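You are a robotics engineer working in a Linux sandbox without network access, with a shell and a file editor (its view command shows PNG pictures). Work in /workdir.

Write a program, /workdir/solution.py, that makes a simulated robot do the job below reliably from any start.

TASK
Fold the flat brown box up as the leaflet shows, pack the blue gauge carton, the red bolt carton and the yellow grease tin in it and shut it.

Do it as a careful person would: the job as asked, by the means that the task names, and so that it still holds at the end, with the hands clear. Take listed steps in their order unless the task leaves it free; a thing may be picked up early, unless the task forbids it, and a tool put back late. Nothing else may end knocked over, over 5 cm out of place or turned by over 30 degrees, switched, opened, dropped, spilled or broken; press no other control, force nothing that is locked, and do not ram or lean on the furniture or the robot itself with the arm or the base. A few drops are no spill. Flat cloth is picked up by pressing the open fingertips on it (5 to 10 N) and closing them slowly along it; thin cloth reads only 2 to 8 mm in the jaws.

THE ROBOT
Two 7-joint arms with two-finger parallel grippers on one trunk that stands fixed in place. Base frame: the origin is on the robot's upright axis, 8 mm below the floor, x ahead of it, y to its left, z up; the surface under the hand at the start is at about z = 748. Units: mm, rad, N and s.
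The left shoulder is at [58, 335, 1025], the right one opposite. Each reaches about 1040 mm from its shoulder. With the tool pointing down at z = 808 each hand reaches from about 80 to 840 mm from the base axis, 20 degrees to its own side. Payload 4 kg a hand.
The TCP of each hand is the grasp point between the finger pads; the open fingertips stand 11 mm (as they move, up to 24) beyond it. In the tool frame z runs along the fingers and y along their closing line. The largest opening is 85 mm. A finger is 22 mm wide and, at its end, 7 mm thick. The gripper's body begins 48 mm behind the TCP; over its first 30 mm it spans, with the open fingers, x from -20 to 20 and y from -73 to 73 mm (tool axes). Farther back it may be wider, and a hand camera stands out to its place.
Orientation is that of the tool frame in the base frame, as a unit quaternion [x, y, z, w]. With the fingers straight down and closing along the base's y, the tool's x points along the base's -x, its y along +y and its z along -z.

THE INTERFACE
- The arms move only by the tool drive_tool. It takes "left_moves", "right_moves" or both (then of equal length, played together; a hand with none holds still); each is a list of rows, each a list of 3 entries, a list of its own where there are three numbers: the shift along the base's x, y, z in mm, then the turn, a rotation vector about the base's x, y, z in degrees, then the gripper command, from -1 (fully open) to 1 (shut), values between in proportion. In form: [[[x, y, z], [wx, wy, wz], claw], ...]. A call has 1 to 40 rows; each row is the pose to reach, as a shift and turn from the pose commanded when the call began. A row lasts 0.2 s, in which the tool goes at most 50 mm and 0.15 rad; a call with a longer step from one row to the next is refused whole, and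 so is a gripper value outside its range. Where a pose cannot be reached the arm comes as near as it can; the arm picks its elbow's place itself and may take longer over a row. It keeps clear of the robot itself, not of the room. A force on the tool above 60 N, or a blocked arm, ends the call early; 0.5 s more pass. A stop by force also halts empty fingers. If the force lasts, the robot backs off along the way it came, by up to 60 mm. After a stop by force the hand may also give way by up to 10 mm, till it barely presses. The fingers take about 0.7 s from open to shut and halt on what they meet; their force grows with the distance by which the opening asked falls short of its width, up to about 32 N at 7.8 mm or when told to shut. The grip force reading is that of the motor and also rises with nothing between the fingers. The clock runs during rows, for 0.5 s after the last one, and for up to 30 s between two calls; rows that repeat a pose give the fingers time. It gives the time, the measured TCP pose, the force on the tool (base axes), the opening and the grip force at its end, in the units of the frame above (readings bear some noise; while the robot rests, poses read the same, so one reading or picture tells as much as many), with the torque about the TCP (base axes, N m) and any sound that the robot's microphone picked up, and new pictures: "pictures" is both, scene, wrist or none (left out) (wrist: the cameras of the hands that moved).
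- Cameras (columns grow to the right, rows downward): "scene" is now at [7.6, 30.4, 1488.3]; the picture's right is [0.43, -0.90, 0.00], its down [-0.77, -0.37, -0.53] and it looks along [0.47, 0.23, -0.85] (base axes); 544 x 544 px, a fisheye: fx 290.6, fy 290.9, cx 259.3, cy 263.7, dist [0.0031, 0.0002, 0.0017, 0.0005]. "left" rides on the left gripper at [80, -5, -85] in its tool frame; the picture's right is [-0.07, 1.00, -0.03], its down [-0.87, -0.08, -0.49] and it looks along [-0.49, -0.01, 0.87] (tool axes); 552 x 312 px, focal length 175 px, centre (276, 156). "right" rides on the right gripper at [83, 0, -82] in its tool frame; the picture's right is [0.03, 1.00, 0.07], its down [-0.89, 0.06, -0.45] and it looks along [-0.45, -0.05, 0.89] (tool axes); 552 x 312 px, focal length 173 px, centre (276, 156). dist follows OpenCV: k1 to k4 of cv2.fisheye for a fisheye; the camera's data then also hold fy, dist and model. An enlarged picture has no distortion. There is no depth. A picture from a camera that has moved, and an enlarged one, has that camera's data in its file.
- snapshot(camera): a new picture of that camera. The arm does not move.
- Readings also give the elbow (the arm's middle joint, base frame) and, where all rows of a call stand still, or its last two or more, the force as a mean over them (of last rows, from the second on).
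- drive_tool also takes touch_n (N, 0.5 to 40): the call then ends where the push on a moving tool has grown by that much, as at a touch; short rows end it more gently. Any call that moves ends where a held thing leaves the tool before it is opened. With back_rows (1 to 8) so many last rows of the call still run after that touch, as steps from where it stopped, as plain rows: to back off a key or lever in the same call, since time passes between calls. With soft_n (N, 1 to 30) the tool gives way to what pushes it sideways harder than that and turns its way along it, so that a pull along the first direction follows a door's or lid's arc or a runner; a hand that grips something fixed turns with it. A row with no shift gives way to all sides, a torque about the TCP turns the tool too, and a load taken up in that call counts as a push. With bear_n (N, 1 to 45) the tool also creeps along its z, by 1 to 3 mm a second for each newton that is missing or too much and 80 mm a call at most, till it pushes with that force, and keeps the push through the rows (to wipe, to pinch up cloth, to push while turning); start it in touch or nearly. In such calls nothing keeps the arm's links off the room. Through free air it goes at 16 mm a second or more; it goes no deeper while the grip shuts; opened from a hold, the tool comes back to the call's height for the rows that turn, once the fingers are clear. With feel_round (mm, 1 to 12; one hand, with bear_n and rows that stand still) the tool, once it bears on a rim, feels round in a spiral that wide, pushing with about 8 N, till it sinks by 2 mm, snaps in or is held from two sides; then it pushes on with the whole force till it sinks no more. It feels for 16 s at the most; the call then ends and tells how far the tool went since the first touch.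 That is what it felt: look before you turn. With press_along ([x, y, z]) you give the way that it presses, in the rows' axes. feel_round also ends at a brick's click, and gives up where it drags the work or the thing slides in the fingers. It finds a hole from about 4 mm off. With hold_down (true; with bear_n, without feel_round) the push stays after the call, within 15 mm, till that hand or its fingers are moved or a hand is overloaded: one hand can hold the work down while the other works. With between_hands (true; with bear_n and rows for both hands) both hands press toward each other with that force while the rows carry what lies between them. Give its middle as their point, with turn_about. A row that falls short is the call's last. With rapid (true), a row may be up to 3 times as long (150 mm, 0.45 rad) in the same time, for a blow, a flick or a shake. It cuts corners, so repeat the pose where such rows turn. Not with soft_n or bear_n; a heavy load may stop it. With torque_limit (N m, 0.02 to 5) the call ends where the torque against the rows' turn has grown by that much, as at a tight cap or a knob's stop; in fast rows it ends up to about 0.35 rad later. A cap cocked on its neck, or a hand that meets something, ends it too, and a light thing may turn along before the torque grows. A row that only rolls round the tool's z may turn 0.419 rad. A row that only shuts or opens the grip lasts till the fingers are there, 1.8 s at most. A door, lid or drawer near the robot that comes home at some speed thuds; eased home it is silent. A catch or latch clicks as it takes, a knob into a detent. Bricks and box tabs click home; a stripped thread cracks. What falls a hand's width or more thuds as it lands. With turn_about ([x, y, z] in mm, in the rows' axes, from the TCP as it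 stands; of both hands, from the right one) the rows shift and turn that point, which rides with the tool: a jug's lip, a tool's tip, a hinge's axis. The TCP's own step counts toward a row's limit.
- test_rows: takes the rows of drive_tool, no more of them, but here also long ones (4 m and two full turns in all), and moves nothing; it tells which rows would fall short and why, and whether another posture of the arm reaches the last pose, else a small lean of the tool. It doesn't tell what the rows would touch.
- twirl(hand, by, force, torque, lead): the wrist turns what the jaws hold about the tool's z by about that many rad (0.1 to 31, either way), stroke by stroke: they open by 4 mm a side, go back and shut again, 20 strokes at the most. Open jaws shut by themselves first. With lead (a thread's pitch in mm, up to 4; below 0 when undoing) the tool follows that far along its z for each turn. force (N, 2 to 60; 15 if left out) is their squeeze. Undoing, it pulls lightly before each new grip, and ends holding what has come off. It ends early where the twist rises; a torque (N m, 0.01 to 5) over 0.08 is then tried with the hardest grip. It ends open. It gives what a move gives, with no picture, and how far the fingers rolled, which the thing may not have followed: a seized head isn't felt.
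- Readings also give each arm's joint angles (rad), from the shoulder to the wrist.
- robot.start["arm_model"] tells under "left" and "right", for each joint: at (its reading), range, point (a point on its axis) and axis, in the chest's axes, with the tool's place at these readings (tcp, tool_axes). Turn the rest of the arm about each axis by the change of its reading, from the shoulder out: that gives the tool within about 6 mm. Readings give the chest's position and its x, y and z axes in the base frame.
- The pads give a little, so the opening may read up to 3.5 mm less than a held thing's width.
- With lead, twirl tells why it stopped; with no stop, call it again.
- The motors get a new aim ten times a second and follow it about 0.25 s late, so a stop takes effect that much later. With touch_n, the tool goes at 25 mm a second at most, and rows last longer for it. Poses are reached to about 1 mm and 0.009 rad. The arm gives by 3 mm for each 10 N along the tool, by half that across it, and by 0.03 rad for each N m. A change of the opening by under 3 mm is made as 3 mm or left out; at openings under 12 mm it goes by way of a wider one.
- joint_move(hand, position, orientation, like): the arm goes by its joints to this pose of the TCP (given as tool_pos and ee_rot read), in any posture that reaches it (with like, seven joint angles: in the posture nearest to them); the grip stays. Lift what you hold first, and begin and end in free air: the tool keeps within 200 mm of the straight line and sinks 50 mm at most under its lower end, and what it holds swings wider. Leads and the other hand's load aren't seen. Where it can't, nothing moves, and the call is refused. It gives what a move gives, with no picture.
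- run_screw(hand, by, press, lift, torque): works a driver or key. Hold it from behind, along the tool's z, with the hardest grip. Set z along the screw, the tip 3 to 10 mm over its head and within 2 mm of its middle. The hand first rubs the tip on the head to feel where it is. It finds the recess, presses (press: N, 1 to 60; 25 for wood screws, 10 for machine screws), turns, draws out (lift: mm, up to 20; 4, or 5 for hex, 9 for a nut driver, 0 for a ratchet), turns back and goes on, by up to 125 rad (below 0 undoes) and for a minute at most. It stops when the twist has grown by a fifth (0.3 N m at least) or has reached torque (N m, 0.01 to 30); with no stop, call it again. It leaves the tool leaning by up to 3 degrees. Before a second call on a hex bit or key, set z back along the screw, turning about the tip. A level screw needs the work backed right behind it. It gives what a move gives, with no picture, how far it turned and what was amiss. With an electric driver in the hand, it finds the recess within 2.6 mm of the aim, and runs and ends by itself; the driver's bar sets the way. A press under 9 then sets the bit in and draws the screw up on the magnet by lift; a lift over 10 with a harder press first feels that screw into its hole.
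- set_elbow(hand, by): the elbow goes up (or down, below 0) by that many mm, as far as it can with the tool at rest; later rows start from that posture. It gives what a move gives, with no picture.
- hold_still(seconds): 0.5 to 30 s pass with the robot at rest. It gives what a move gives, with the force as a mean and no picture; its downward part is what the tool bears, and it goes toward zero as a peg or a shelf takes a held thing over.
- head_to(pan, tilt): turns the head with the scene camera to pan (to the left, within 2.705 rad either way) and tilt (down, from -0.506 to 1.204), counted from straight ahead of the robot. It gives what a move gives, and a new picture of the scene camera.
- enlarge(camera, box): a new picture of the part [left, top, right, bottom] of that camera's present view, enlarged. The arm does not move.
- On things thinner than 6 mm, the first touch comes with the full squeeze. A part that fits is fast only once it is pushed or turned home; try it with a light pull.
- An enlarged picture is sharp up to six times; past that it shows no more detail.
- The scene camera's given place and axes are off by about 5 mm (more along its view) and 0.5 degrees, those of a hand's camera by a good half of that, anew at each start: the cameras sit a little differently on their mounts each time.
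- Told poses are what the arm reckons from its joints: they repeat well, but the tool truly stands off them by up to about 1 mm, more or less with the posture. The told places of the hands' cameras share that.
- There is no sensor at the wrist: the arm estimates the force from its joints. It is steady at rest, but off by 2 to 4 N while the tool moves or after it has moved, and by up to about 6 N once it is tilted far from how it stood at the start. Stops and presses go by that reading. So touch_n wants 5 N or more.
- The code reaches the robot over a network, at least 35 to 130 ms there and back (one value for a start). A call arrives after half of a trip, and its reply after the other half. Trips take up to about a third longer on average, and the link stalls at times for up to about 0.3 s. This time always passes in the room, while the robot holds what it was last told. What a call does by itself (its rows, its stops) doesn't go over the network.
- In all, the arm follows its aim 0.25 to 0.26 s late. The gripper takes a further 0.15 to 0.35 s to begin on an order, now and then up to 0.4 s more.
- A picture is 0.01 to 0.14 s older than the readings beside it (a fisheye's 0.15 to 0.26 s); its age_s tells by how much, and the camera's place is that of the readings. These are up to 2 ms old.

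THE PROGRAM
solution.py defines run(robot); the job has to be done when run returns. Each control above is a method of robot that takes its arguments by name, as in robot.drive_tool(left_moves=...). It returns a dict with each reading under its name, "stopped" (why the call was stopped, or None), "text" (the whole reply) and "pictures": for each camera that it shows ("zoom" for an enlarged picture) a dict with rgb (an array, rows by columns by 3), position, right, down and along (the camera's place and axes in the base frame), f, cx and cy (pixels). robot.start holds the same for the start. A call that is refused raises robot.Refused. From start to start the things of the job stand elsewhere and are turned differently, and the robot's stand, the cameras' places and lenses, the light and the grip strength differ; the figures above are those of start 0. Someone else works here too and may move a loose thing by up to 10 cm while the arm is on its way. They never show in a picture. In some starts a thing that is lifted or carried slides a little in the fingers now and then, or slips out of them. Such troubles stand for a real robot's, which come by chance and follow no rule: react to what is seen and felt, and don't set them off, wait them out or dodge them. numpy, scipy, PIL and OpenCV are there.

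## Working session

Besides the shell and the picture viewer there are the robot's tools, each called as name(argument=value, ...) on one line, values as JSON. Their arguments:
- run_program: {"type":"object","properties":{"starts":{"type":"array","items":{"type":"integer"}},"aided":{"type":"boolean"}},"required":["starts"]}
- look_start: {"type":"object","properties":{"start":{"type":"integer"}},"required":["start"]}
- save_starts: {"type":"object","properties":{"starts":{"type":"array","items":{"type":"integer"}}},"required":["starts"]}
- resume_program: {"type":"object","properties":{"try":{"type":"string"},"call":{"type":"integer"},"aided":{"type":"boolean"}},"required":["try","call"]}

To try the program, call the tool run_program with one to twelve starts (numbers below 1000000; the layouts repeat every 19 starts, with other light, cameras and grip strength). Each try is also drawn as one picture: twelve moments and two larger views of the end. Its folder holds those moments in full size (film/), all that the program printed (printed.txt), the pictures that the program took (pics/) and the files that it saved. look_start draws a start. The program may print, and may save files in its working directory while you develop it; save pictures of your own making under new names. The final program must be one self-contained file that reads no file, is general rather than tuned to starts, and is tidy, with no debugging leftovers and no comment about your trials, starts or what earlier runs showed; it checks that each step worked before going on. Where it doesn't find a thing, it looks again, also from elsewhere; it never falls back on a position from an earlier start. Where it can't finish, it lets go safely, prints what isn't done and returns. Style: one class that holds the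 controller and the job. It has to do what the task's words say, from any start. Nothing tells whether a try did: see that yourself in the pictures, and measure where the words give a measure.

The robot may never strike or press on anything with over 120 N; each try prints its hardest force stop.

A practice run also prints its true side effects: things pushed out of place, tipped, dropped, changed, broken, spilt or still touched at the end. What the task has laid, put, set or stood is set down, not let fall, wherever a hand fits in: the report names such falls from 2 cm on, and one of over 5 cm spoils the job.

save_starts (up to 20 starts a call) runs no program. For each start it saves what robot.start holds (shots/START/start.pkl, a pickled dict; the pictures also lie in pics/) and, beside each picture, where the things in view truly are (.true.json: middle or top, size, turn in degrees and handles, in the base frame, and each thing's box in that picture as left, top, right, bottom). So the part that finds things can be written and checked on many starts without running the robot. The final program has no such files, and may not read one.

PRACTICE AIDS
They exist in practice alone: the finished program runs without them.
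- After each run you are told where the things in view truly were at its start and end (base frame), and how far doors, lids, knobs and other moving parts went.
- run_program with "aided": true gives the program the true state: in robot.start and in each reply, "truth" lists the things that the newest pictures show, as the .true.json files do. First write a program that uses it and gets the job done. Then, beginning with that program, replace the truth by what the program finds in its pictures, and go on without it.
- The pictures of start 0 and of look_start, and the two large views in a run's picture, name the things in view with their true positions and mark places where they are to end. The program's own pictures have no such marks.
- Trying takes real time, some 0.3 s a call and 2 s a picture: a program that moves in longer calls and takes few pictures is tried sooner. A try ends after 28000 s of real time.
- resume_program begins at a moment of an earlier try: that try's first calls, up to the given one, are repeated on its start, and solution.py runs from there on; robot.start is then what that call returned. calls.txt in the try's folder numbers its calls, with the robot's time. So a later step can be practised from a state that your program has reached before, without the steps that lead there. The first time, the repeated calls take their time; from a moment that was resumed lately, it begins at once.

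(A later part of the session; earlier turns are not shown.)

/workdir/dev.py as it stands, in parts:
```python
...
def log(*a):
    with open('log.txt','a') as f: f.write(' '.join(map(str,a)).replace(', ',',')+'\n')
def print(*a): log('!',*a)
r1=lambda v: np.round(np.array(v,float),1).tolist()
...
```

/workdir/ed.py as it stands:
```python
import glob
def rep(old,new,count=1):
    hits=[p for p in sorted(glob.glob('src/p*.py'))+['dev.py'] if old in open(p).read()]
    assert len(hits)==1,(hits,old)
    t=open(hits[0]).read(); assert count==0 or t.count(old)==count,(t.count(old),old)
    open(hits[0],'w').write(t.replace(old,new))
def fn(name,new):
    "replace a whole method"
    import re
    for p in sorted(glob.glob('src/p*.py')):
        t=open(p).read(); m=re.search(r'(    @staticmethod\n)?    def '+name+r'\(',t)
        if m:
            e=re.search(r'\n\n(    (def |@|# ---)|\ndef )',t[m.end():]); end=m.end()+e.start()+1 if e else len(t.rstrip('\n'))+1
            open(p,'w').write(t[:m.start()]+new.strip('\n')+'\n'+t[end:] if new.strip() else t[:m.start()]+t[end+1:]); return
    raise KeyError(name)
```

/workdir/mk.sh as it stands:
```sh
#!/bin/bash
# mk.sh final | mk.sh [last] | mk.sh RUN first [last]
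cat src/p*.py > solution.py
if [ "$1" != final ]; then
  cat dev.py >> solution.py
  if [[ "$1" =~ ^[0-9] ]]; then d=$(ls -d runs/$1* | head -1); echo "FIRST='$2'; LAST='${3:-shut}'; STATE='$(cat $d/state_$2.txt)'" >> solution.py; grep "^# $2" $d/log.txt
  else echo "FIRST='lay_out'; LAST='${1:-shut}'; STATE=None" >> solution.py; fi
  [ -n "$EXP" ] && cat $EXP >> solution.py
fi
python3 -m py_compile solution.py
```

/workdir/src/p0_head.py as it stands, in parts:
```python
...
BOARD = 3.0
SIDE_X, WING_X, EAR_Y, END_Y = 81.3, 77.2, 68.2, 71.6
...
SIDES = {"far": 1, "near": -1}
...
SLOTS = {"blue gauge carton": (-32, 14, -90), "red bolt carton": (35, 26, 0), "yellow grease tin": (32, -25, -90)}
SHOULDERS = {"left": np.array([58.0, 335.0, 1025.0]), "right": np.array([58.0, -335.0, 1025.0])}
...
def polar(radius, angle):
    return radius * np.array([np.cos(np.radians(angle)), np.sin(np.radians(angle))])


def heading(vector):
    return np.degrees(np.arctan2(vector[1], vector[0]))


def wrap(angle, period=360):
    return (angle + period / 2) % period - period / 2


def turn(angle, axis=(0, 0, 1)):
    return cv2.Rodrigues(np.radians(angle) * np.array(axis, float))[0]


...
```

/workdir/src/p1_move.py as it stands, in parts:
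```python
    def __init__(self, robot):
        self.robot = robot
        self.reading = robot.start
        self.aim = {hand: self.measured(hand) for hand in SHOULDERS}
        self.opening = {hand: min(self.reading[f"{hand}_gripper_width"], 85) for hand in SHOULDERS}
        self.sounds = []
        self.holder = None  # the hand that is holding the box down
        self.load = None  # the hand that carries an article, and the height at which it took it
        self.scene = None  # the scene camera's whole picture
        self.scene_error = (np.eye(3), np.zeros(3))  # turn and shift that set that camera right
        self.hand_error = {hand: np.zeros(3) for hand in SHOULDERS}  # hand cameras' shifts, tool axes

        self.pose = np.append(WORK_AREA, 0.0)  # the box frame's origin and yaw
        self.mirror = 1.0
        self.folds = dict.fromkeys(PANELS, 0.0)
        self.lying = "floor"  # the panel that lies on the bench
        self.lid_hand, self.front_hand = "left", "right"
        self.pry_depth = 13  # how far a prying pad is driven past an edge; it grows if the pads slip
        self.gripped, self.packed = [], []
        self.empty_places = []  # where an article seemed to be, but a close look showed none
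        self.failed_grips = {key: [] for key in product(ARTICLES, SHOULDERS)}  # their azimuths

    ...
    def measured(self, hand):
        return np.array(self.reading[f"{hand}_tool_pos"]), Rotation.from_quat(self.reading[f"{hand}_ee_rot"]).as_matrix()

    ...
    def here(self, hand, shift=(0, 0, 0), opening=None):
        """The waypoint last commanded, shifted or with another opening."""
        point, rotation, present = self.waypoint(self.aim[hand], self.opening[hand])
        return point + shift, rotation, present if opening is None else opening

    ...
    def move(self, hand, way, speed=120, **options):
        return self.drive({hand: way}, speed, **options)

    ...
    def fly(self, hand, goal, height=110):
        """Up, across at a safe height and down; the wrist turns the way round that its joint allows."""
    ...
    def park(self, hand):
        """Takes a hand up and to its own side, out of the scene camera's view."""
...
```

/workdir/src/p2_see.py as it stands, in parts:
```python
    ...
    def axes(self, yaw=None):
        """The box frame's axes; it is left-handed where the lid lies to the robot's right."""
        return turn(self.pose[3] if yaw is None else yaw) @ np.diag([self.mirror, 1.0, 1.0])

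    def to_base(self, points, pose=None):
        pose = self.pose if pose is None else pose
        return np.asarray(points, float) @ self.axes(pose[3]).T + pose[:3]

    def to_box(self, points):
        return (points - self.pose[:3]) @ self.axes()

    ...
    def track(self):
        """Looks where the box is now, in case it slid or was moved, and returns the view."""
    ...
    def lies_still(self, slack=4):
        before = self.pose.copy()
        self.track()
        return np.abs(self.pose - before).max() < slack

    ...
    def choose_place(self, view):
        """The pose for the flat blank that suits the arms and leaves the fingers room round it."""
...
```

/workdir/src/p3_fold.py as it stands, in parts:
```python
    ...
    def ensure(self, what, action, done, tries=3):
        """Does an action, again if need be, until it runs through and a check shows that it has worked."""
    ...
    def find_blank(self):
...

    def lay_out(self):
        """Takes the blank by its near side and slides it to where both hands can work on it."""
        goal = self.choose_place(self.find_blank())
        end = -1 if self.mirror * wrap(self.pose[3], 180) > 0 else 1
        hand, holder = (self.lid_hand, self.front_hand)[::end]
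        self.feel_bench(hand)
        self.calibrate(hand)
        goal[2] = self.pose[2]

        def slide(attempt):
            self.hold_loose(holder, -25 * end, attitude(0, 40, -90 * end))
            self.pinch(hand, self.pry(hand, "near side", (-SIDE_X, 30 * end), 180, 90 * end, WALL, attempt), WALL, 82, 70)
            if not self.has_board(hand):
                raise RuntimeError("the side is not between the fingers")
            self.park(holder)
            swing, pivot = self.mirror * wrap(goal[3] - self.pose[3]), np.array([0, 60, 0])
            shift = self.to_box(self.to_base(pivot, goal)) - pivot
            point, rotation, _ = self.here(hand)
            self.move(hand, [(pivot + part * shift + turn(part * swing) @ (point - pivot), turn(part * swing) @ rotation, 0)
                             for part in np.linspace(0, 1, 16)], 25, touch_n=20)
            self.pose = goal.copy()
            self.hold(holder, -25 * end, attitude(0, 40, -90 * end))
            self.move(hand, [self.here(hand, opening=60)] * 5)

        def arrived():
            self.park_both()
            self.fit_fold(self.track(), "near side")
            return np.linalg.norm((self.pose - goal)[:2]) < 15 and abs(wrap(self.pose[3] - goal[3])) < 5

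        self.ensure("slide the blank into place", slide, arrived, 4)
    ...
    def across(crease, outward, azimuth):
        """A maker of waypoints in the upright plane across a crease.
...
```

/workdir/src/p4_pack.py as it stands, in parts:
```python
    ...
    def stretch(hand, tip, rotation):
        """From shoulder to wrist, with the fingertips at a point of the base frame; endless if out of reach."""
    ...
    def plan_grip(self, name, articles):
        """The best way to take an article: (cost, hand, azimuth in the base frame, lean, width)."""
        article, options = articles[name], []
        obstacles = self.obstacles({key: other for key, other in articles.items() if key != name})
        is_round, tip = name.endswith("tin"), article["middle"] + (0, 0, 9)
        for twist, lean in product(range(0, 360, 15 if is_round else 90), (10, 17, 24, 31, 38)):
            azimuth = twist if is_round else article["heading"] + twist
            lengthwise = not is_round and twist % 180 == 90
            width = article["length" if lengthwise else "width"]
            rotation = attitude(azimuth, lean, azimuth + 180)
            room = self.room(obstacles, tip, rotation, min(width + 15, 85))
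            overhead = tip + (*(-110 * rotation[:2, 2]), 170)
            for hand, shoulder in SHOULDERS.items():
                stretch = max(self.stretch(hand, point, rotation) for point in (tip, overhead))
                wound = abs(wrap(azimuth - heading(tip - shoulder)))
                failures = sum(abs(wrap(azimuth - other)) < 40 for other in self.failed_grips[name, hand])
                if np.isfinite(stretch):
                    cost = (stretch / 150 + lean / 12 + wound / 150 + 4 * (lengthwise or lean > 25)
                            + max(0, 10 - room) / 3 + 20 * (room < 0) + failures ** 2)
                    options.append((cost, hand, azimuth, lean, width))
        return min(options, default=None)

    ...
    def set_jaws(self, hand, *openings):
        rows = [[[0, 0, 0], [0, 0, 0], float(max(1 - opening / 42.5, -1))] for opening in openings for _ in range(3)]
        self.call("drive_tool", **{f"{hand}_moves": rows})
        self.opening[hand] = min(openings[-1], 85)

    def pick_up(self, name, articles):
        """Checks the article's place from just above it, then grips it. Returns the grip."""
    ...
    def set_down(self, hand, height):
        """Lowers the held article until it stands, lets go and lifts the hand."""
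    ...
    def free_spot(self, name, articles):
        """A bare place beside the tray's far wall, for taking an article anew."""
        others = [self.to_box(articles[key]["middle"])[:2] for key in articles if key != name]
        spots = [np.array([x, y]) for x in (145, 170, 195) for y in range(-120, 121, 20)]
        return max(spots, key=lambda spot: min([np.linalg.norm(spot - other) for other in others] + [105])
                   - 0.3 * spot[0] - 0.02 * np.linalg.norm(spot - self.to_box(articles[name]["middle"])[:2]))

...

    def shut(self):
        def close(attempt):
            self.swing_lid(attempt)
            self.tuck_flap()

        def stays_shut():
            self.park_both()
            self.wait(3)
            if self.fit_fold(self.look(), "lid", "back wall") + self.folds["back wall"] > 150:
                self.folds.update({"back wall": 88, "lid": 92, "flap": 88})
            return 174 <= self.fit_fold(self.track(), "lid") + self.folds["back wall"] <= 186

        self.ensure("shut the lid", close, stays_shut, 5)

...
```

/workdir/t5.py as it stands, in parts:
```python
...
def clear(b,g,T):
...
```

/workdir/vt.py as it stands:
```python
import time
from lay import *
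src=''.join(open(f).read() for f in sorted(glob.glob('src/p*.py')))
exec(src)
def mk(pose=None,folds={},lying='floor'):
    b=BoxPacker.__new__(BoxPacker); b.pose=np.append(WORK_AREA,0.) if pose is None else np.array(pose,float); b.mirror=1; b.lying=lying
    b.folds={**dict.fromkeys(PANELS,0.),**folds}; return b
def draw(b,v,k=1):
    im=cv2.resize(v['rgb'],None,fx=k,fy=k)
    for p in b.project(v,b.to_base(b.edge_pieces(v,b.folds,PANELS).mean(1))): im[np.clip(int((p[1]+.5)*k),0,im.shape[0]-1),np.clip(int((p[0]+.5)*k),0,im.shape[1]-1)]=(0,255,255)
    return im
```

View /workdir/runs/077_start105/film.png

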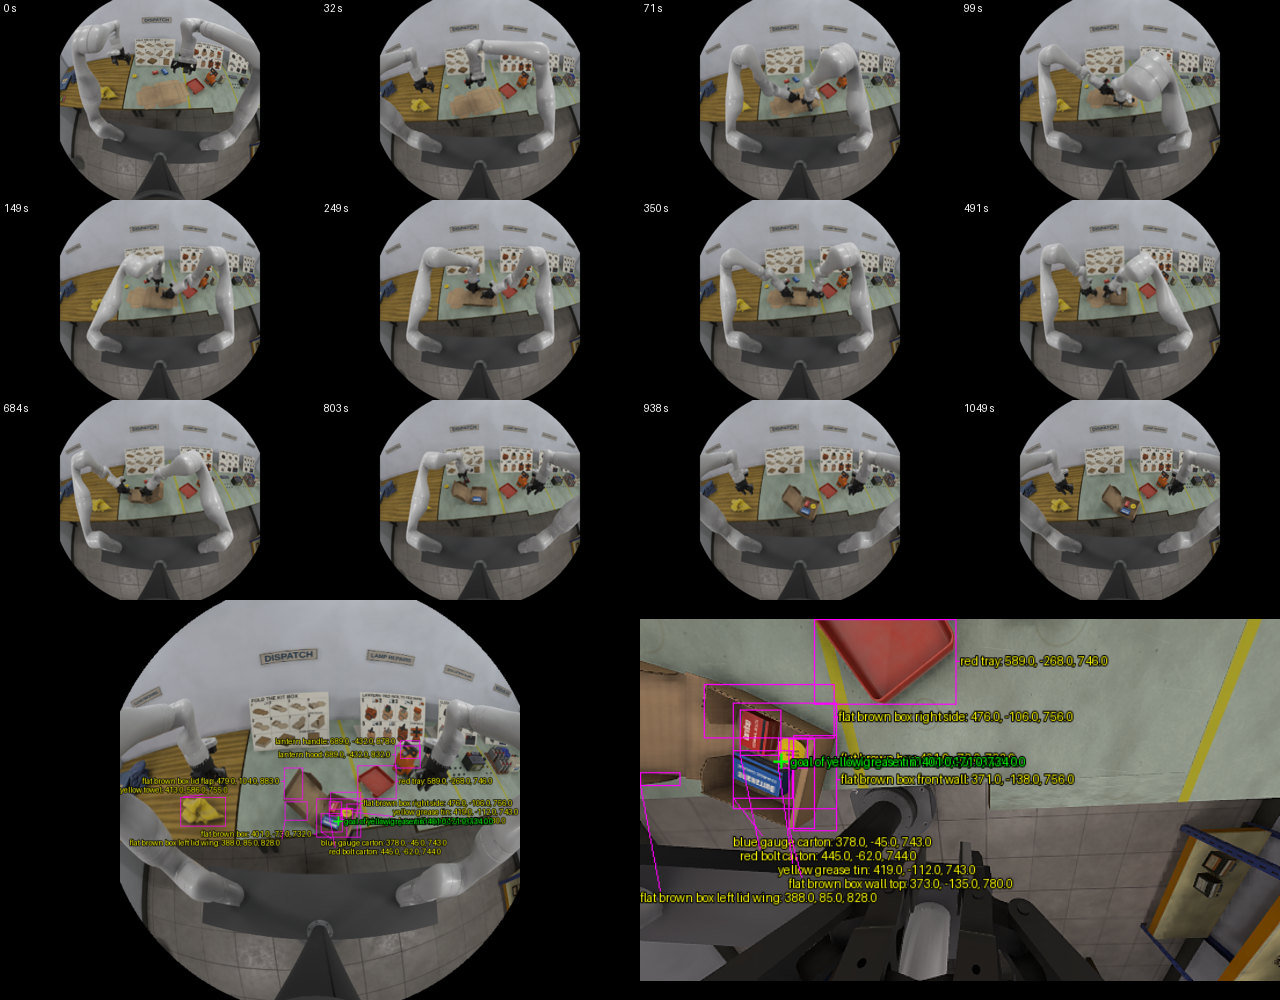

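```bash
cd /workdir; ls runs/077_start105; tail -60 runs/077_start105/calls.txt | cut -c1-220
```

```text
calls.txt
film
film.png
pics
printed.txt
solution.py
333 858.5 s drive_tool
334 860.5 s drive_tool
335 862.6 s drive_tool
336 864.5 s drive_tool
337 866.3 s drive_tool
338 868.2 s drive_tool
339 870.2 s drive_tool
340 872.0 s drive_tool
341 873.9 s drive_tool
342 875.6 s drive_tool
343 877.6 s drive_tool
344 879.0 s drive_tool
345 881.7 s drive_tool
346 885.5 s drive_tool
347 885.5 s enlarge
348 888.3 s drive_tool
349 888.4 s enlarge
350 891.2 s drive_tool
351 893.5 s drive_tool
352 895.1 s drive_tool
353 896.4 s drive_tool
354 901.4 s drive_tool
355 901.4 s enlarge
356 904.8 s drive_tool
357 910.3 s drive_tool
358 918.8 s drive_tool
359 922.1 s drive_tool
360 934.6 s joint_move
361 938.1 s hold_still
362 938.2 s enlarge
363 940.2 s enlarge
364 944.1 s drive_tool
365 944.9 s drive_tool
366 947.8 s drive_tool
367 958.7 s joint_move
368 962.3 s hold_still
369 962.3 s enlarge
370 964.4 s enlarge
371 968.2 s drive_tool
372 969.0 s drive_tool
373 972.0 s drive_tool
374 981.5 s joint_move
375 985.1 s hold_still
376 985.1 s enlarge
377 987.0 s enlarge
378 990.9 s drive_tool
379 991.7 s drive_tool
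380 994.7 s drive_tool
381 1005.2 s joint_move
382 1008.8 s hold_still
383 1008.8 s enlarge
384 1010.7 s enlarge
385 1015.0 s drive_tool
386 1019.2 s drive_tool
387 1027.8 s drive_tool
388 1031.1 s drive_tool
389 1043.9 s joint_move
390 1047.4 s hold_still
391 1047.5 s enlarge
392 1049.4 s enlarge
```

```bash
cd /workdir; ls runs/077_start105/pics | grep png | tail -32 | tr '\n' ' '; ./mk.sh pack
```

```text
201_zoom.png 206_zoom.png 227_zoom.png 244_zoom.png 264_left.png 267_zoom.png 286_left.png 288_zoom.png 296_zoom.png 297_zoom.png 300_right.png 326_zoom.png 333_zoom.png 334_zoom.png 337_left.png 363_zoom.png 369_zoom.png 370_zoom.png 373_left.png 396_zoom.png 398_zoom.png 405_zoom.png 413_zoom.png 414_zoom.png 420_zoom.png 421_zoom.png 427_zoom.png 428_zoom.png 435_zoom.png 436_zoom.png 444_zoom.png 445_zoom.png 
```

run_program(starts=[105], aided=true)

```text
start 105: the program ran to its end; ended at 921 s after 364 calls; force stops 0; side effects: none; picture: runs/078_start105/film.png
truly, at the start (base frame, mm): flat brown box middle [495.0, -21.0, 732.0], turned 20.0 degrees; blue gauge carton middle [734.0, 43.0, 740.0], turned -145.0 degrees; flat brown box inside top [495.0, -19.0, 734.0], turned 20.0 degrees; red bolt carton middle [710.0, 134.0, 741.0], turned -64.0 degrees; yellow grease tin middle [642.0, 334.0, 740.0], turned 26.0 degrees; flat brown box left side middle [396.0, -56.0, 732.0], turned to 0.0 degrees (shut 90.0, open 0.0); flat brown box left front ear middle [429.0, -148.0, 732.0], turned to -0.0 degrees (shut 90.0, open 0.0); flat brown box front wall middle [527.0, -111.0, 732.0], turned to -0.0 degrees (shut 90.0, open 0.0); flat brown box right lid wing middle [521.0, 188.0, 732.0], turned to 0.0 degrees (shut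 90.0, open 0.0); flat brown box wall top middle [537.0, -136.0, 732.0], turned to -0.0 degrees (shut 90.0, open 0.0); flat brown box lid flap middle [404.0, 234.0, 732.0], turned to 0.0 degrees (shut 90.0, open 0.0); flat brown box inner wall middle [545.0, -161.0, 732.0], turned to 0.0 degrees (shut 90.0, open 0.0); flat brown box left back ear middle [365.0, 33.0, 732.0], turned to 0.0 degrees (shut 90.0, open 0.0); flat brown box back wall middle [463.0, 69.0, 732.0], turned to -0.0 degrees (shut 90.0, open 0.0); flat brown box lid middle [433.0, 153.0, 732.0], turned to 0.0 degrees (shut 90.0, open 0.0); flat brown box right side middle [594.0, 14.0, 732.0], turned to -0.0 degrees (shut 90.0, open 0.0)
truly, at the end (base frame, mm): flat brown box middle [531.0, -2.0, 732.0], turned -2.0 degrees; blue gauge carton middle [497.0, 14.0, 743.0], turned 85.0 degrees; flat brown box inside top [532.0, 0.0, 734.0], turned -2.0 degrees; red bolt carton middle [566.0, 23.0, 744.0], turned -2.0 degrees; yellow grease tin middle [562.0, -27.0, 743.0], turned -65.0 degrees; flat brown box lid flap middle [540.0, 209.0, 867.0], turned to 45.4 degrees (shut 90.0, open 0.0); flat brown box left lid wing middle [462.0, 151.0, 820.0], turned to 93.5 degrees (shut 90.0, open 0.0); flat brown box lid middle [538.0, 157.0, 805.0], turned to 2.3 degrees (shut 90.0, open 0.0); yellow towel middle [413.0, 586.0, 755.0], its own corners [[435.0, 598.0, 733.0], [475.0, 657.0, 748.0], [458.0, 654.0, 789.0], [396.0, 432.0, 739.0]], 23% lying open; lantern handle middle [689.0, -432.0, 878.0], turned -55.0 degrees; red tray middle [589.0, -267.0, 746.0], turned -143.0 degrees; lantern hood middle [689.0, -432.0, 832.0], turned -55.0 degrees; flat brown box right lid wing middle [614.0, 145.0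, 820.0], turned to 93.3 degrees (shut 90.0, open 0.0); orange lantern middle [670.0, -445.0, 804.0], turned -55.0 degrees; flat brown box left back ear middle [479.0, 71.0, 756.0], turned to 84.3 degrees (shut 90.0, open 0.0); flat brown box wall top middle [529.0, -70.0, 780.0], turned to 83.1 degrees (shut 90.0, open 0.0)
truly, parts that move: flat brown box left side turns from 90 (shut) to 0 (open) degrees: 0 at the start, 0 to 139.3 on the way, 88.8 at the end; flat brown box left front ear turns from 90 (shut) to 0 (open) degrees: -0 at the start, -10 to 147.8 on the way, 89.6 at the end; flat brown box front wall turns from 90 (shut) to 0 (open) degrees: -0 at the start, -0 to 90.6 on the way, 89.4 at the end; flat brown box right lid wing turns from 90 (shut) to 0 (open) degrees: 0 at the start, 0 to 156 on the way, 93.3 at the end; flat brown box wall top turns from 90 (shut) to 0 (open) degrees: -0 at the start, -0 to 83.3 on the way, 83.1 at the end; flat brown box lid flap turns from 90 (shut) to 0 (open) degrees: 0 at the start, -3.2 to 93.6 on the way, 45.4 at the end; flat brown box inner wall turns from 90 (shut) to 0 (open) degrees: 0 at the start, 0 to 121.5 on the way, 96 at the end; flat brown box left back ear turns from 90 (shut) to 0 (open) degrees: 0 at the start, -9.9 to 142.9 on the way, 84.3 at the end
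```

```bash
cd /workdir && grep "goal" runs/078_start105/log.txt; sed -n '/^# pack/,$p' runs/078_start105/log.txt | grep -v -E "jaws|  fit" | cut -c1-170
```

```text
* goal [500.0,8.0,741.3,-4.0] from [501.9,-19.1,741.3,19.6]
# pack call 255 t 710.3
* 256 track [-0.5,-0.9,0.3] 0.8
* 257 blue [-2.8,-0.3] [-0.2,-0.3] 1.9
* 257 red [-3.2,-1.7] [-2.7,-1.1] 0.1
* 257 yellow [-5.4,-4.5] [-0.1,-0.1] 
* grip blue gauge carton ('right',[5.7,36.9,10.0,46.7])
  258 fly r [185.7,39.8,165.4] F [1,-1,-3] [2,0,0] w 62.4    [31,64,17,23,-18,83,12]
  259 pick_up r [201.1,51.9,56.9] F [1,-1,1] [2,0,0] w 62.4    
* 260 blue [2.1,-0.9] [-2.0,-2.4] -0.2
  261 fly r [133.6,46.0,165.4] F [1,-1,1] [2,0,0] w 59.2    [37,54,19,46,-18,71,12]
  262 pick_up r [148.8,57.4,55.7] F [1,0,1] [2,0,0] w 59.2    
* 263 blue [0.7,-0.9] [-1.5,0.6] -0.7
  264 pick_up r [147.5,57.5,54.4] F [1,0,1] [2,0,0] w 59.2    
  265 pick_up r [146.9,57.8,7.0] F [0,2,0] [2,0,0] w 59.2    
  287 pack_article r [148.2,57.6,30.5] F [2,-2,-2] [2,0,0] w 47.2 2.8   
  288 fly r [-31.4,14.0,63.0] F [1,0,0] [2,0,0] w 47.2 3.0   [65,58,50,72,-34,71,-109]
* 289 track [-1.8,-1.4,0.3] 0.6
  290 set_down r [-31.0,14.4,15.2] F [1,1,0] [2,0,0] w 47.2 3.8   
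  291 set_down r [-30.2,14.5,7.3] F [0,1,3] [2,0,0] w 47.2 2.9   
  293 set_down r [-30.6,14.9,63.2] F [0,-1,0] [2,0,0] w 54.0    
  294 fly r [-111.6,-371.7,225.4] F [-1,0,0] [2,0,1] w 54.0    [29,10,42,111,-8,61,16]
* 296 track [-0.5,-0.9,0.3] 0.9
* 297 red [-3.2,-1.7] [-2.7,-1.1] 0.1
* 297 yellow [-5.4,-4.2] [-0.7,-0.7] 
* grip red bolt carton ('left',[6.6,296.1,10.0,34.9])
  298 fly l [163.2,157.8,163.9] F [1,-1,0] [1,-1,0] w 50.0    [12,50,2,53,-10,70,55]
  299 pick_up l [172.6,140.4,55.8] F [0,-1,0] [1,-1,0] w 50.0    
* 300 red [-2.7,-1.2] [-1.9,0.1] -0.4
  301 pick_up l [172.4,141.8,53.7] F [0,-1,0] [1,-1,0] w 50.0    
  302 pick_up l [172.5,141.6,6.5] F [1,-1,0] [1,-1,0] w 50.0    
  323 pack_article l [173.0,141.3,29.7] F [0,1,-1] [1,-1,0] w 36.0 2.4   
  324 fly l [174.0,30.2,62.1] F [-1,0,0] [0,-2,-1] w 36.0 3.3   [23,62,3,46,-11,64,46]
  325 fly l [34.1,26.2,62.9] F [1,0,-1] [0,-1,0] w 36.0 2.8   [48,46,24,85,-19,43,-15]
* 326 track [-1.0,-0.9,0.3] 0.8
  327 set_down l [34.8,26.5,14.7] F [2,2,-1] [0,-1,0] w 36.0 2.6   
  328 set_down l [35.0,26.2,7.1] F [2,0,2] [0,-1,0] w 36.0 3.0   
  330 set_down l [34.8,25.7,61.2] F [1,0,0] [0,-1,0] w 42.8    
  331 fly l [-142.5,364.9,222.0] F [1,0,0] [0,-1,0] w 42.8    [24,10,37,111,-7,61,16]
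* 332 track [-0.5,-0.9,0.3] 0.9
* 333 yellow [-5.4,-3.9] [-0.2,-0.2] 
* grip yellow grease tin ('left',[4.5,0.0,10.0,45.8])
  334 fly l [76.9,334.8,163.6] F [1,1,0] [0,-1,0] w 60.8    [19,35,32,88,-24,53,20]
  335 pick_up l [95.2,336.1,55.5] F [1,0,-1] [-1,-1,0] w 60.8    
* 336 yellow [1.6,-3.0] [-2.5,-2.5] 
  337 pick_up l [102.5,337.5,53.7] F [2,-1,0] [-1,-1,0] w 60.8    
  338 pick_up l [102.5,336.6,6.2] F [0,1,0] [-1,-1,0] w 60.8    
  355 pack_article l [102.9,337.0,28.1] F [1,1,-1] [-1,-1,0] w 45.2 20.5   
  356 fly l [174.1,29.7,60.6] F [2,1,0] [0,-1,-1] w 45.2 20.9   [38,62,32,50,-28,62,-13]
  357 fly l [31.1,-24.6,61.3] F [0,1,-1] [0,-1,-1] w 45.2 20.9   [33,50,5,72,-16,53,71]
* 358 track [-0.5,-0.9,0.3] 0.9
  359 set_down l [31.1,-24.9,13.8] F [0,0,-1] [0,-1,-1] w 45.2 20.7   
  360 set_down l [31.6,-25.0,5.5] F [0,2,2] [0,-1,-1] w 45.2 20.7   
  362 set_down l [31.8,-24.6,60.9] F [2,1,-1] [0,-1,-1] w 51.9  box=[531,-2,732],-2,0  
  363 fly l [-142.6,365.5,223.6] F [2,2,-1] [2,-1,0] w 51.9    [22,9,34,111,-7,60,15]
* 364 track [-0.3,-0.6,0.3] 0.3
! The box is folded,packed and shut.
# end 364 920.5 Ls=89 LFe=90 LBe=84 F=89 T=83 I=96 B=38 Lid=2 Rw=93 Fl=45 box=[531,-2,732],-2,0 Lw=94 Rs=89 RFe=90 RBe=84
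```

```bash
cd /workdir && cat > exp2.py <<'E'
def exp(s):
    hand='left'
    s.aim={h:s.measured(h) for h in SHOULDERS}; s.opening['left']=s.reading['left_gripper_width']-4; s.opening['right']=s.reading['right_gripper_width']
    s.track(); start,rotation,opening=s.here(hand)
    log('start',r1(start),'az',r1(heading(rotation[:,0])),r1(rotation[:,2]),s.folds)
    h=start[2]+33
    for p in np.linspace((*start[:2],h),(175,30,h),8): s.move(hand,[(p,rotation,opening)],170)
E
EXP=exp2.py ./mk.sh 078_start105 pack
```

```text
# pack call 255 t 710.3
```

resume_program(try="077_start105", call=344, aided=true)

```text
start 105: the program ran to its end; ended at 887 s after 9 calls; force stops 0; side effects: kit box flap is still touched; kit grease is still touched; picture: runs/079_start105/film.png
truly, at the start (base frame, mm): flat brown box middle [495.0, -21.0, 732.0], turned 20.0 degrees; blue gauge carton middle [734.0, 43.0, 740.0], turned -145.0 degrees; flat brown box inside top [495.0, -19.0, 734.0], turned 20.0 degrees; red bolt carton middle [710.0, 134.0, 741.0], turned -64.0 degrees; yellow grease tin middle [642.0, 334.0, 740.0], turned 26.0 degrees; flat brown box left side middle [396.0, -56.0, 732.0], turned to 0.0 degrees (shut 90.0, open 0.0); flat brown box left front ear middle [429.0, -148.0, 732.0], turned to -0.0 degrees (shut 90.0, open 0.0); flat brown box front wall middle [527.0, -111.0, 732.0], turned to -0.0 degrees (shut 90.0, open 0.0); flat brown box right lid wing middle [521.0, 188.0, 732.0], turned to 0.0 degrees (shut 90.0, open 0.0); flat brown box wall top middle [537.0, -136.0, 732.0], turned to -0.0 degrees (shut 90.0, open 0.0); flat brown box lid flap middle [404.0, 234.0, 732.0], turned to 0.0 degrees (shut 90.0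, open 0.0); flat brown box inner wall middle [545.0, -161.0, 732.0], turned to 0.0 degrees (shut 90.0, open 0.0); flat brown box left back ear middle [365.0, 33.0, 732.0], turned to 0.0 degrees (shut 90.0, open 0.0); flat brown box back wall middle [463.0, 69.0, 732.0], turned to -0.0 degrees (shut 90.0, open 0.0); flat brown box lid middle [433.0, 153.0, 732.0], turned to 0.0 degrees (shut 90.0, open 0.0); flat brown box right side middle [594.0, 14.0, 732.0], turned to -0.0 degrees (shut 90.0, open 0.0)
truly, at the end (base frame, mm): flat brown box middle [469.0, -70.0, 732.0], turned -42.0 degrees; blue gauge carton middle [455.0, -36.0, 743.0], turned 48.0 degrees; flat brown box inside top [470.0, -68.0, 734.0], turned -42.0 degrees; red bolt carton middle [513.0, -73.0, 744.0], turned -41.0 degrees; yellow grease tin middle [697.0, 31.0, 798.0], turned 26.0 degrees; flat brown box right lid wing middle [605.0, -30.0, 839.0], turned to 96.1 degrees (shut 90.0, open 0.0); flat brown box lid middle [558.0, 30.0, 827.0], turned to 4.7 degrees (shut 90.0, open 0.0); flat brown box lid flap middle [578.0, 53.0, 902.0], turned to 45.8 degrees (shut 90.0, open 0.0); flat brown box right back ear middle [557.0, -55.0, 756.0], turned to 86.3 degrees (shut 90.0, open 0.0); flat brown box back wall middle [526.0, -6.0, 751.0], turned to 53.8 degrees (shut 90.0, open 0.0); flat brown box left lid wing middle [492.0, 71.0, 839.0], turned to 93.8 degrees (shut 90.0, open 0.0); flat brown box left back ear middle [474.0, 20.0, 756.0], turned to 86.3 degrees (shut 90.0, open 0.0); flat brown box right side middle [530.0, -124.0, 756.0], turned to 88.8 degrees (shut 90.0, open 0.0); leaflet middle [917.0, 165.0, 863.0], turned -86.0 degrees; flat brown box left side middle [407.0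, -15.0, 756.0], turned to 88.8 degrees (shut 90.0, open 0.0); flat brown box right front ear middle [462.0, -156.0, 756.0], turned to 89.6 degrees (shut 90.0, open 0.0)
truly, parts that move: flat brown box left side turns from 90 (shut) to 0 (open) degrees: 0 at the start, 0 to 138.8 on the way, 88.8 at the end; flat brown box left front ear turns from 90 (shut) to 0 (open) degrees: -0 at the start, -9 to 147.7 on the way, 89.6 at the end; flat brown box front wall turns from 90 (shut) to 0 (open) degrees: -0 at the start, -0 to 90.1 on the way, 89.4 at the end; flat brown box right lid wing turns from 90 (shut) to 0 (open) degrees: 0 at the start, 0 to 160.7 on the way, 96.1 at the end; flat brown box wall top turns from 90 (shut) to 0 (open) degrees: -0 at the start, -0 to 82.2 on the way, 82.1 at the end; flat brown box lid flap turns from 90 (shut) to 0 (open) degrees: 0 at the start, -3.5 to 93.8 on the way, 45.8 at the end; flat brown box inner wall turns from 90 (shut) to 0 (open) degrees: 0 at the start, 0 to 112.7 on the way, 97 at the end; flat brown box left back ear turns from 90 (shut) to 0 (open) degrees: 0 at the start, -9 to 143.9 on the way, 86.3 at the end
```

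```bash
cd /workdir && cat runs/079_start105/log.txt | cut -c1-420
```

```text
  fit [522.7,8.6,730.8,-2.8] 0.51
  fit [522.7,8.6,730.8,-2.8] 0.51
* 256 track [-0.3,-0.4,0.3] 0.2
start [105.1,327.5,28.1] az 3.0 [0.2,0.0,-1.0] {'floor': 0.0,'front wall': 90,'wall top': 82,'inner wall': 98,'back wall': 35,'lid': 7,'flap': 45,'far side': 90,'far front ear': 90,'far back ear': 81,'far wing': 82,'near side': 90,'near front ear': 90,'near back ear': 83,'near wing': 98}
  257 exp l [105.4,327.8,61.0] F [0,0,0] [0,1,-1] w 45.6  LBe=84 RBe=84 B=39 Lid=2 Lw=94 Rw=96 Fl=46 box=[523,9,732],-3,0  
  258 exp l [114.9,285.9,61.3] F [2,1,-1] [0,1,-1] w 45.6  Rs=89  
  259 exp l [125.0,242.6,60.4] F [1,1,-1] [0,1,-1] w 45.6    
  260 exp l [134.5,200.7,60.6] F [1,0,-2] [0,1,-1] w 45.6  RFe=90 LBe=86 RBe=86 B=49 Lid=4 box=[523,9,732],-4,0  
  261 exp l [145.1,157.7,60.3] F [2,1,-1] [0,1,-1] w 45.6  B=51 box=[508,-18,732],-12,0  
  262 exp l [155.0,116.2,61.4] F [2,3,-1] [0,1,-1] w 45.6  B=52 Lid=5 box=[494,-38,732],-21,0  
  263 exp l [165.2,72.7,60.7] F [1,1,-2] [0,0,-1] w 45.6  Ls=89 B=53 box=[478,-57,732],-32,0  
  264 exp l [175.3,30.5,61.5] F [1,1,0] [0,0,0] w 45.6  B=54 box=[469,-70,732],-42,0  
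# end 264 886.8 LBe=86 RBe=86 B=54 Lid=5 Lw=94 Rw=96 Fl=46 box=[469,-70,732],-42,0 Rs=89 RFe=90 Ls=89
```

```bash
cd /workdir && cat > /tmp/e.py <<'E'
from ed import *
# carrying round the lid
fn('pack_article','''    def skirt_lid(self, hand, goal, height):
        """Carries the load sideways round the open lid, until a straight way to the goal is clear."""
        start, rotation, opening = self.here(hand)
        obstacles, upright = self.obstacles({}), self.aim[hand][1]

        def cost(stops):
            total, corners = 0, np.array([(*place, height) for place in (start[:2], *stops, goal)])
            for a, b in zip(corners, corners[1:]):
                rooms = [self.room(obstacles, tip, upright, opening) for tip in self.to_base(np.linspace(a, b, 16))]
                total += np.linalg.norm(b - a) * (1 + np.mean(np.clip(30 - np.array(rooms), 0, None) ** 2) / 30)
            return total + sum(self.stretch(hand, tip, upright) / 30 for tip in self.to_base(corners[1:-1]))

        detours = [[(sign * x, y) for y in ys] for sign, x in product(SIDES.values(), range(140, 281, 20))
                   for ys in ((30,), (start[1], 30), (start[1], 110), (280, 30), (280, 110))]
        for stop in min([[], *detours], key=cost):
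            self.fly(hand, ((*stop, height), rotation, opening), height)

    def pack_article(self, name, articles):
        hand, awkward = self.pick_up(name, articles)
        start, rotation, opening = self.here(hand)
        self.load = hand, start[2]
        self.move(hand, [self.here(hand, (0, 0, 25))], 40)
        if awkward:
            spot, height = self.free_spot(name, articles), start[2] + 27
            radial = heading(spot - self.to_box(SHOULDERS[hand])[:2])
            long_side = heading(self.axes().T @ np.append(polar(1, articles[name]["heading"]), 0))
            rotation = turn(np.clip(wrap(radial - long_side, 180), -50, 50)) @ rotation
            self.skirt_lid(hand, spot, height)
            self.fly(hand, ((*spot, height), rotation, opening), height)
            self.set_down(hand, start[2])
            return
        *slot, azimuth = SLOTS[name]
        rotation, height = turn(azimuth - heading(rotation[:, 0])) @ rotation, start[2] + 58
        self.skirt_lid(hand, slot, height)
        self.ensure("bring it over the tray", lambda _: self.fly(hand, ((*slot, height), rotation, opening), height),
                    lambda: self.lies_still(10))
        self.set_down(hand, start[2] + BOARD)
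''')
rep("obstacles, upright = self.obstacles({}), self.aim[hand][1]","obstacles, axes = self.obstacles({}), self.aim[hand][1]")
rep("self.room(obstacles, tip, upright, opening)","self.room(obstacles, tip, axes, opening)")
rep("self.stretch(hand, tip, upright)","self.stretch(hand, tip, axes)")
# the whole approach, not only its end, has to be clear
rep('''            room = self.room(obstacles, tip, rotation, min(width + 15, 85))
            overhead = tip + (*(-110 * rotation[:2, 2]), 170)
''','''            overhead = tip + (*(-110 * rotation[:2, 2]), 170)
            room = min(self.room(obstacles, point, rotation, min(width + 15, 85))
                       for point in (tip, *np.linspace(tip + (0, 0, 47), overhead, 5)))
''')
# sliding, shared by the blank and the tray
rep('''    def lay_out(self):
''','''    def slide_to_place(self, hand):
        """Slides the box to its working place by the wall that is in the fingers."""
        swing, pivot = self.mirror * wrap(self.place[3] - self.pose[3]), np.array([0, 60, 0])
        shift = self.to_box(self.to_base(pivot, self.place)) - pivot
        point, rotation, opening = self.here(hand)
        self.move(hand, [(pivot + part * shift + turn(part * swing) @ (point - pivot), turn(part * swing) @ rotation, opening)
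                         for part in np.linspace(0, 1, 16)], 25, touch_n=20)
        self.pose = self.place.copy()

    def in_place(self, distance, angle):
        return np.linalg.norm((self.pose - self.place)[:2]) < distance and abs(wrap(self.pose[3] - self.place[3])) < angle

    def lay_out(self):
''')
rep("        goal = self.choose_place(self.find_blank())\n","        self.place = self.choose_place(self.find_blank())\n")
rep("        goal[2] = self.pose[2]\n","        self.place[2] = self.pose[2]\n")
rep('''            swing, pivot = self.mirror * wrap(goal[3] - self.pose[3]), np.array([0, 60, 0])
            shift = self.to_box(self.to_base(pivot, goal)) - pivot
            point, rotation, _ = self.here(hand)
            self.move(hand, [(pivot + part * shift + turn(part * swing) @ (point - pivot), turn(part * swing) @ rotation, 0)
                             for part in np.linspace(0, 1, 16)], 25, touch_n=20)
            self.pose = goal.copy()
''','''            self.slide_to_place(hand)
''')
rep("            return np.linalg.norm((self.pose - goal)[:2]) < 15 and abs(wrap(self.pose[3] - goal[3])) < 5\n","            return self.in_place(15, 5)\n")
rep('''        self.mirror = 1.0
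''','''        self.place = None  # the pose at which the box is worked on
        self.mirror = 1.0
''')
rep('''    def shut(self):
        def close(attempt):
''','''    def fetch_tray(self):
        """Brings a tray that has been pushed away back by its front wall."""
        hand, at = self.front_hand, self.across(np.array([0, -END_Y]), -90, 0)
        self.fly(hand, at((-3, 62), 0, 34, 17))
        if self.move(hand, [at((-3, 27), 0, 34, 17)], 20, touch_n=6):
            raise RuntimeError("a finger came down on the tray's rim")
        self.move(hand, [at((-3, 27), 0, 0)] * 6)
        self.slide_to_place(hand)
        self.set_jaws(hand, 30, 30)
        self.park(hand)
        self.track()

    def shut(self):
        def close(attempt):
            if not self.in_place(85 - 15 * attempt, 20 - 3 * attempt):
                self.fetch_tray()
''')
E
python3 - <<'E'
exec(open('/tmp/e.py').read())
E
./mk.sh final
# how far does the box normally drift from its place?
python3 - <<'E'
import glob,re,numpy as np
out=[]
for f in sorted(glob.glob('/workdir/runs/0[67]*/log.txt')):
    t=open(f).read()
    g=re.search(r'\* goal (\[.*?\])',t); e=re.search(r'# end.*box=\[(.*?)\],(-?\d+)',t)
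    if g and e and '# shut' in t:
        g=eval(g[1]); p=eval(e[1]); out.append((round(float(np.hypot(g[0]-p[0],g[1]-p[1]))),round((float(e[2])-g[3]+180)%360-180)))
print(sorted(out))
E
cat t8.py | head -40
```

```text
[(1, -1), (2, -3), (2, -3), (2, -1), (4, -3), (5, -2), (5, -1), (5, -1), (6, -3), (6, -2), (7, -2), (7, -1), (8, -2), (8, -2), (8, -1), (8, 1), (9, -3), (9, -2), (9, -2), (9, -1), (9, 0), (9, 3), (9, 4), (10, -3), (10, -2), (10, -2), (10, -1), (11, -1), (11, 1), (12, -1), (12, 0), (13, -1), (15, -4), (15, -1), (15, 0), (15, 1), (15, 1), (16, 0), (16, 1), (16, 3), (17, -1), (19, 0), (20, 0), (20, 3), (21, 0), (22, -2), (23, -1), (25, 1), (26, 1), (27, 1), (28, -7), (28, 0), (28, 0), (30, 1), (39, -11)]
# offline check of find_article on all pictures of the packing phase, for variants of threshold and gap
from vt import *
import re,sys,pickle,os
from multiprocessing import Pool
def one(d):
    if not os.path.exists(d+'/state_pack.txt'): return []
    st=pickle.loads(bytes.fromhex(open(d+'/state_pack.txt').read())); b=mk(); b.__dict__.update(st)
    L=open(d+'/log.txt').read(); out=[]
    n0=int(re.search(r'# pack call (\d+)',L)[1])
    for f in [[p] for p in sorted(glob.glob(d+'/pics/*.png')) if int(os.path.basename(p)[:3])>n0]:
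        m=[0,0,0]
        v=b.study(load(f[0])); r=[]
        for t in (0.30,0.24,0.20,0.16):
            w,_,sz=ARTICLES['blue gauge carton']; ARTICLES['blue gauge carton']=(w,t,sz)
            a=b.find_article(v,'blue gauge carton'); r.append(a and [*a['middle'][:2],a['length'],a['width'],a['heading']])
        out.append((f[0][5:],m[2],r))
    return out
if __name__=='__main__':
    R=sum(Pool(6).map(one,sorted(glob.glob('runs/06[0678]_*'))),[])
    pickle.dump(R,open('t8.pkl','wb'))
    for kind in('zoom','hand'):
        S=[x for x in R if ('zoom' in x[0])==(kind=='zoom')]
        print(kind,len(S),'none:',[sum(x[2][i] is None for x in S) for i in range(4)])
        for i in (1,2,3):
            D=np.array([np.subtract(x[2][i],x[2][0]) for x in S if x[2][0] and x[2][i]]); D[:,4]=wrap(D[:,4],180)
            print(i,'mean',D.mean(0).round(1),'maxabs',np.abs(D).max(0).round(1))
        for x in S:
            if any(r is None for r in x[2]) and not all(r is None for r in x[2]): print(x[0],[r and np.round(r[2:4]).tolist() for r in x[2]])
```

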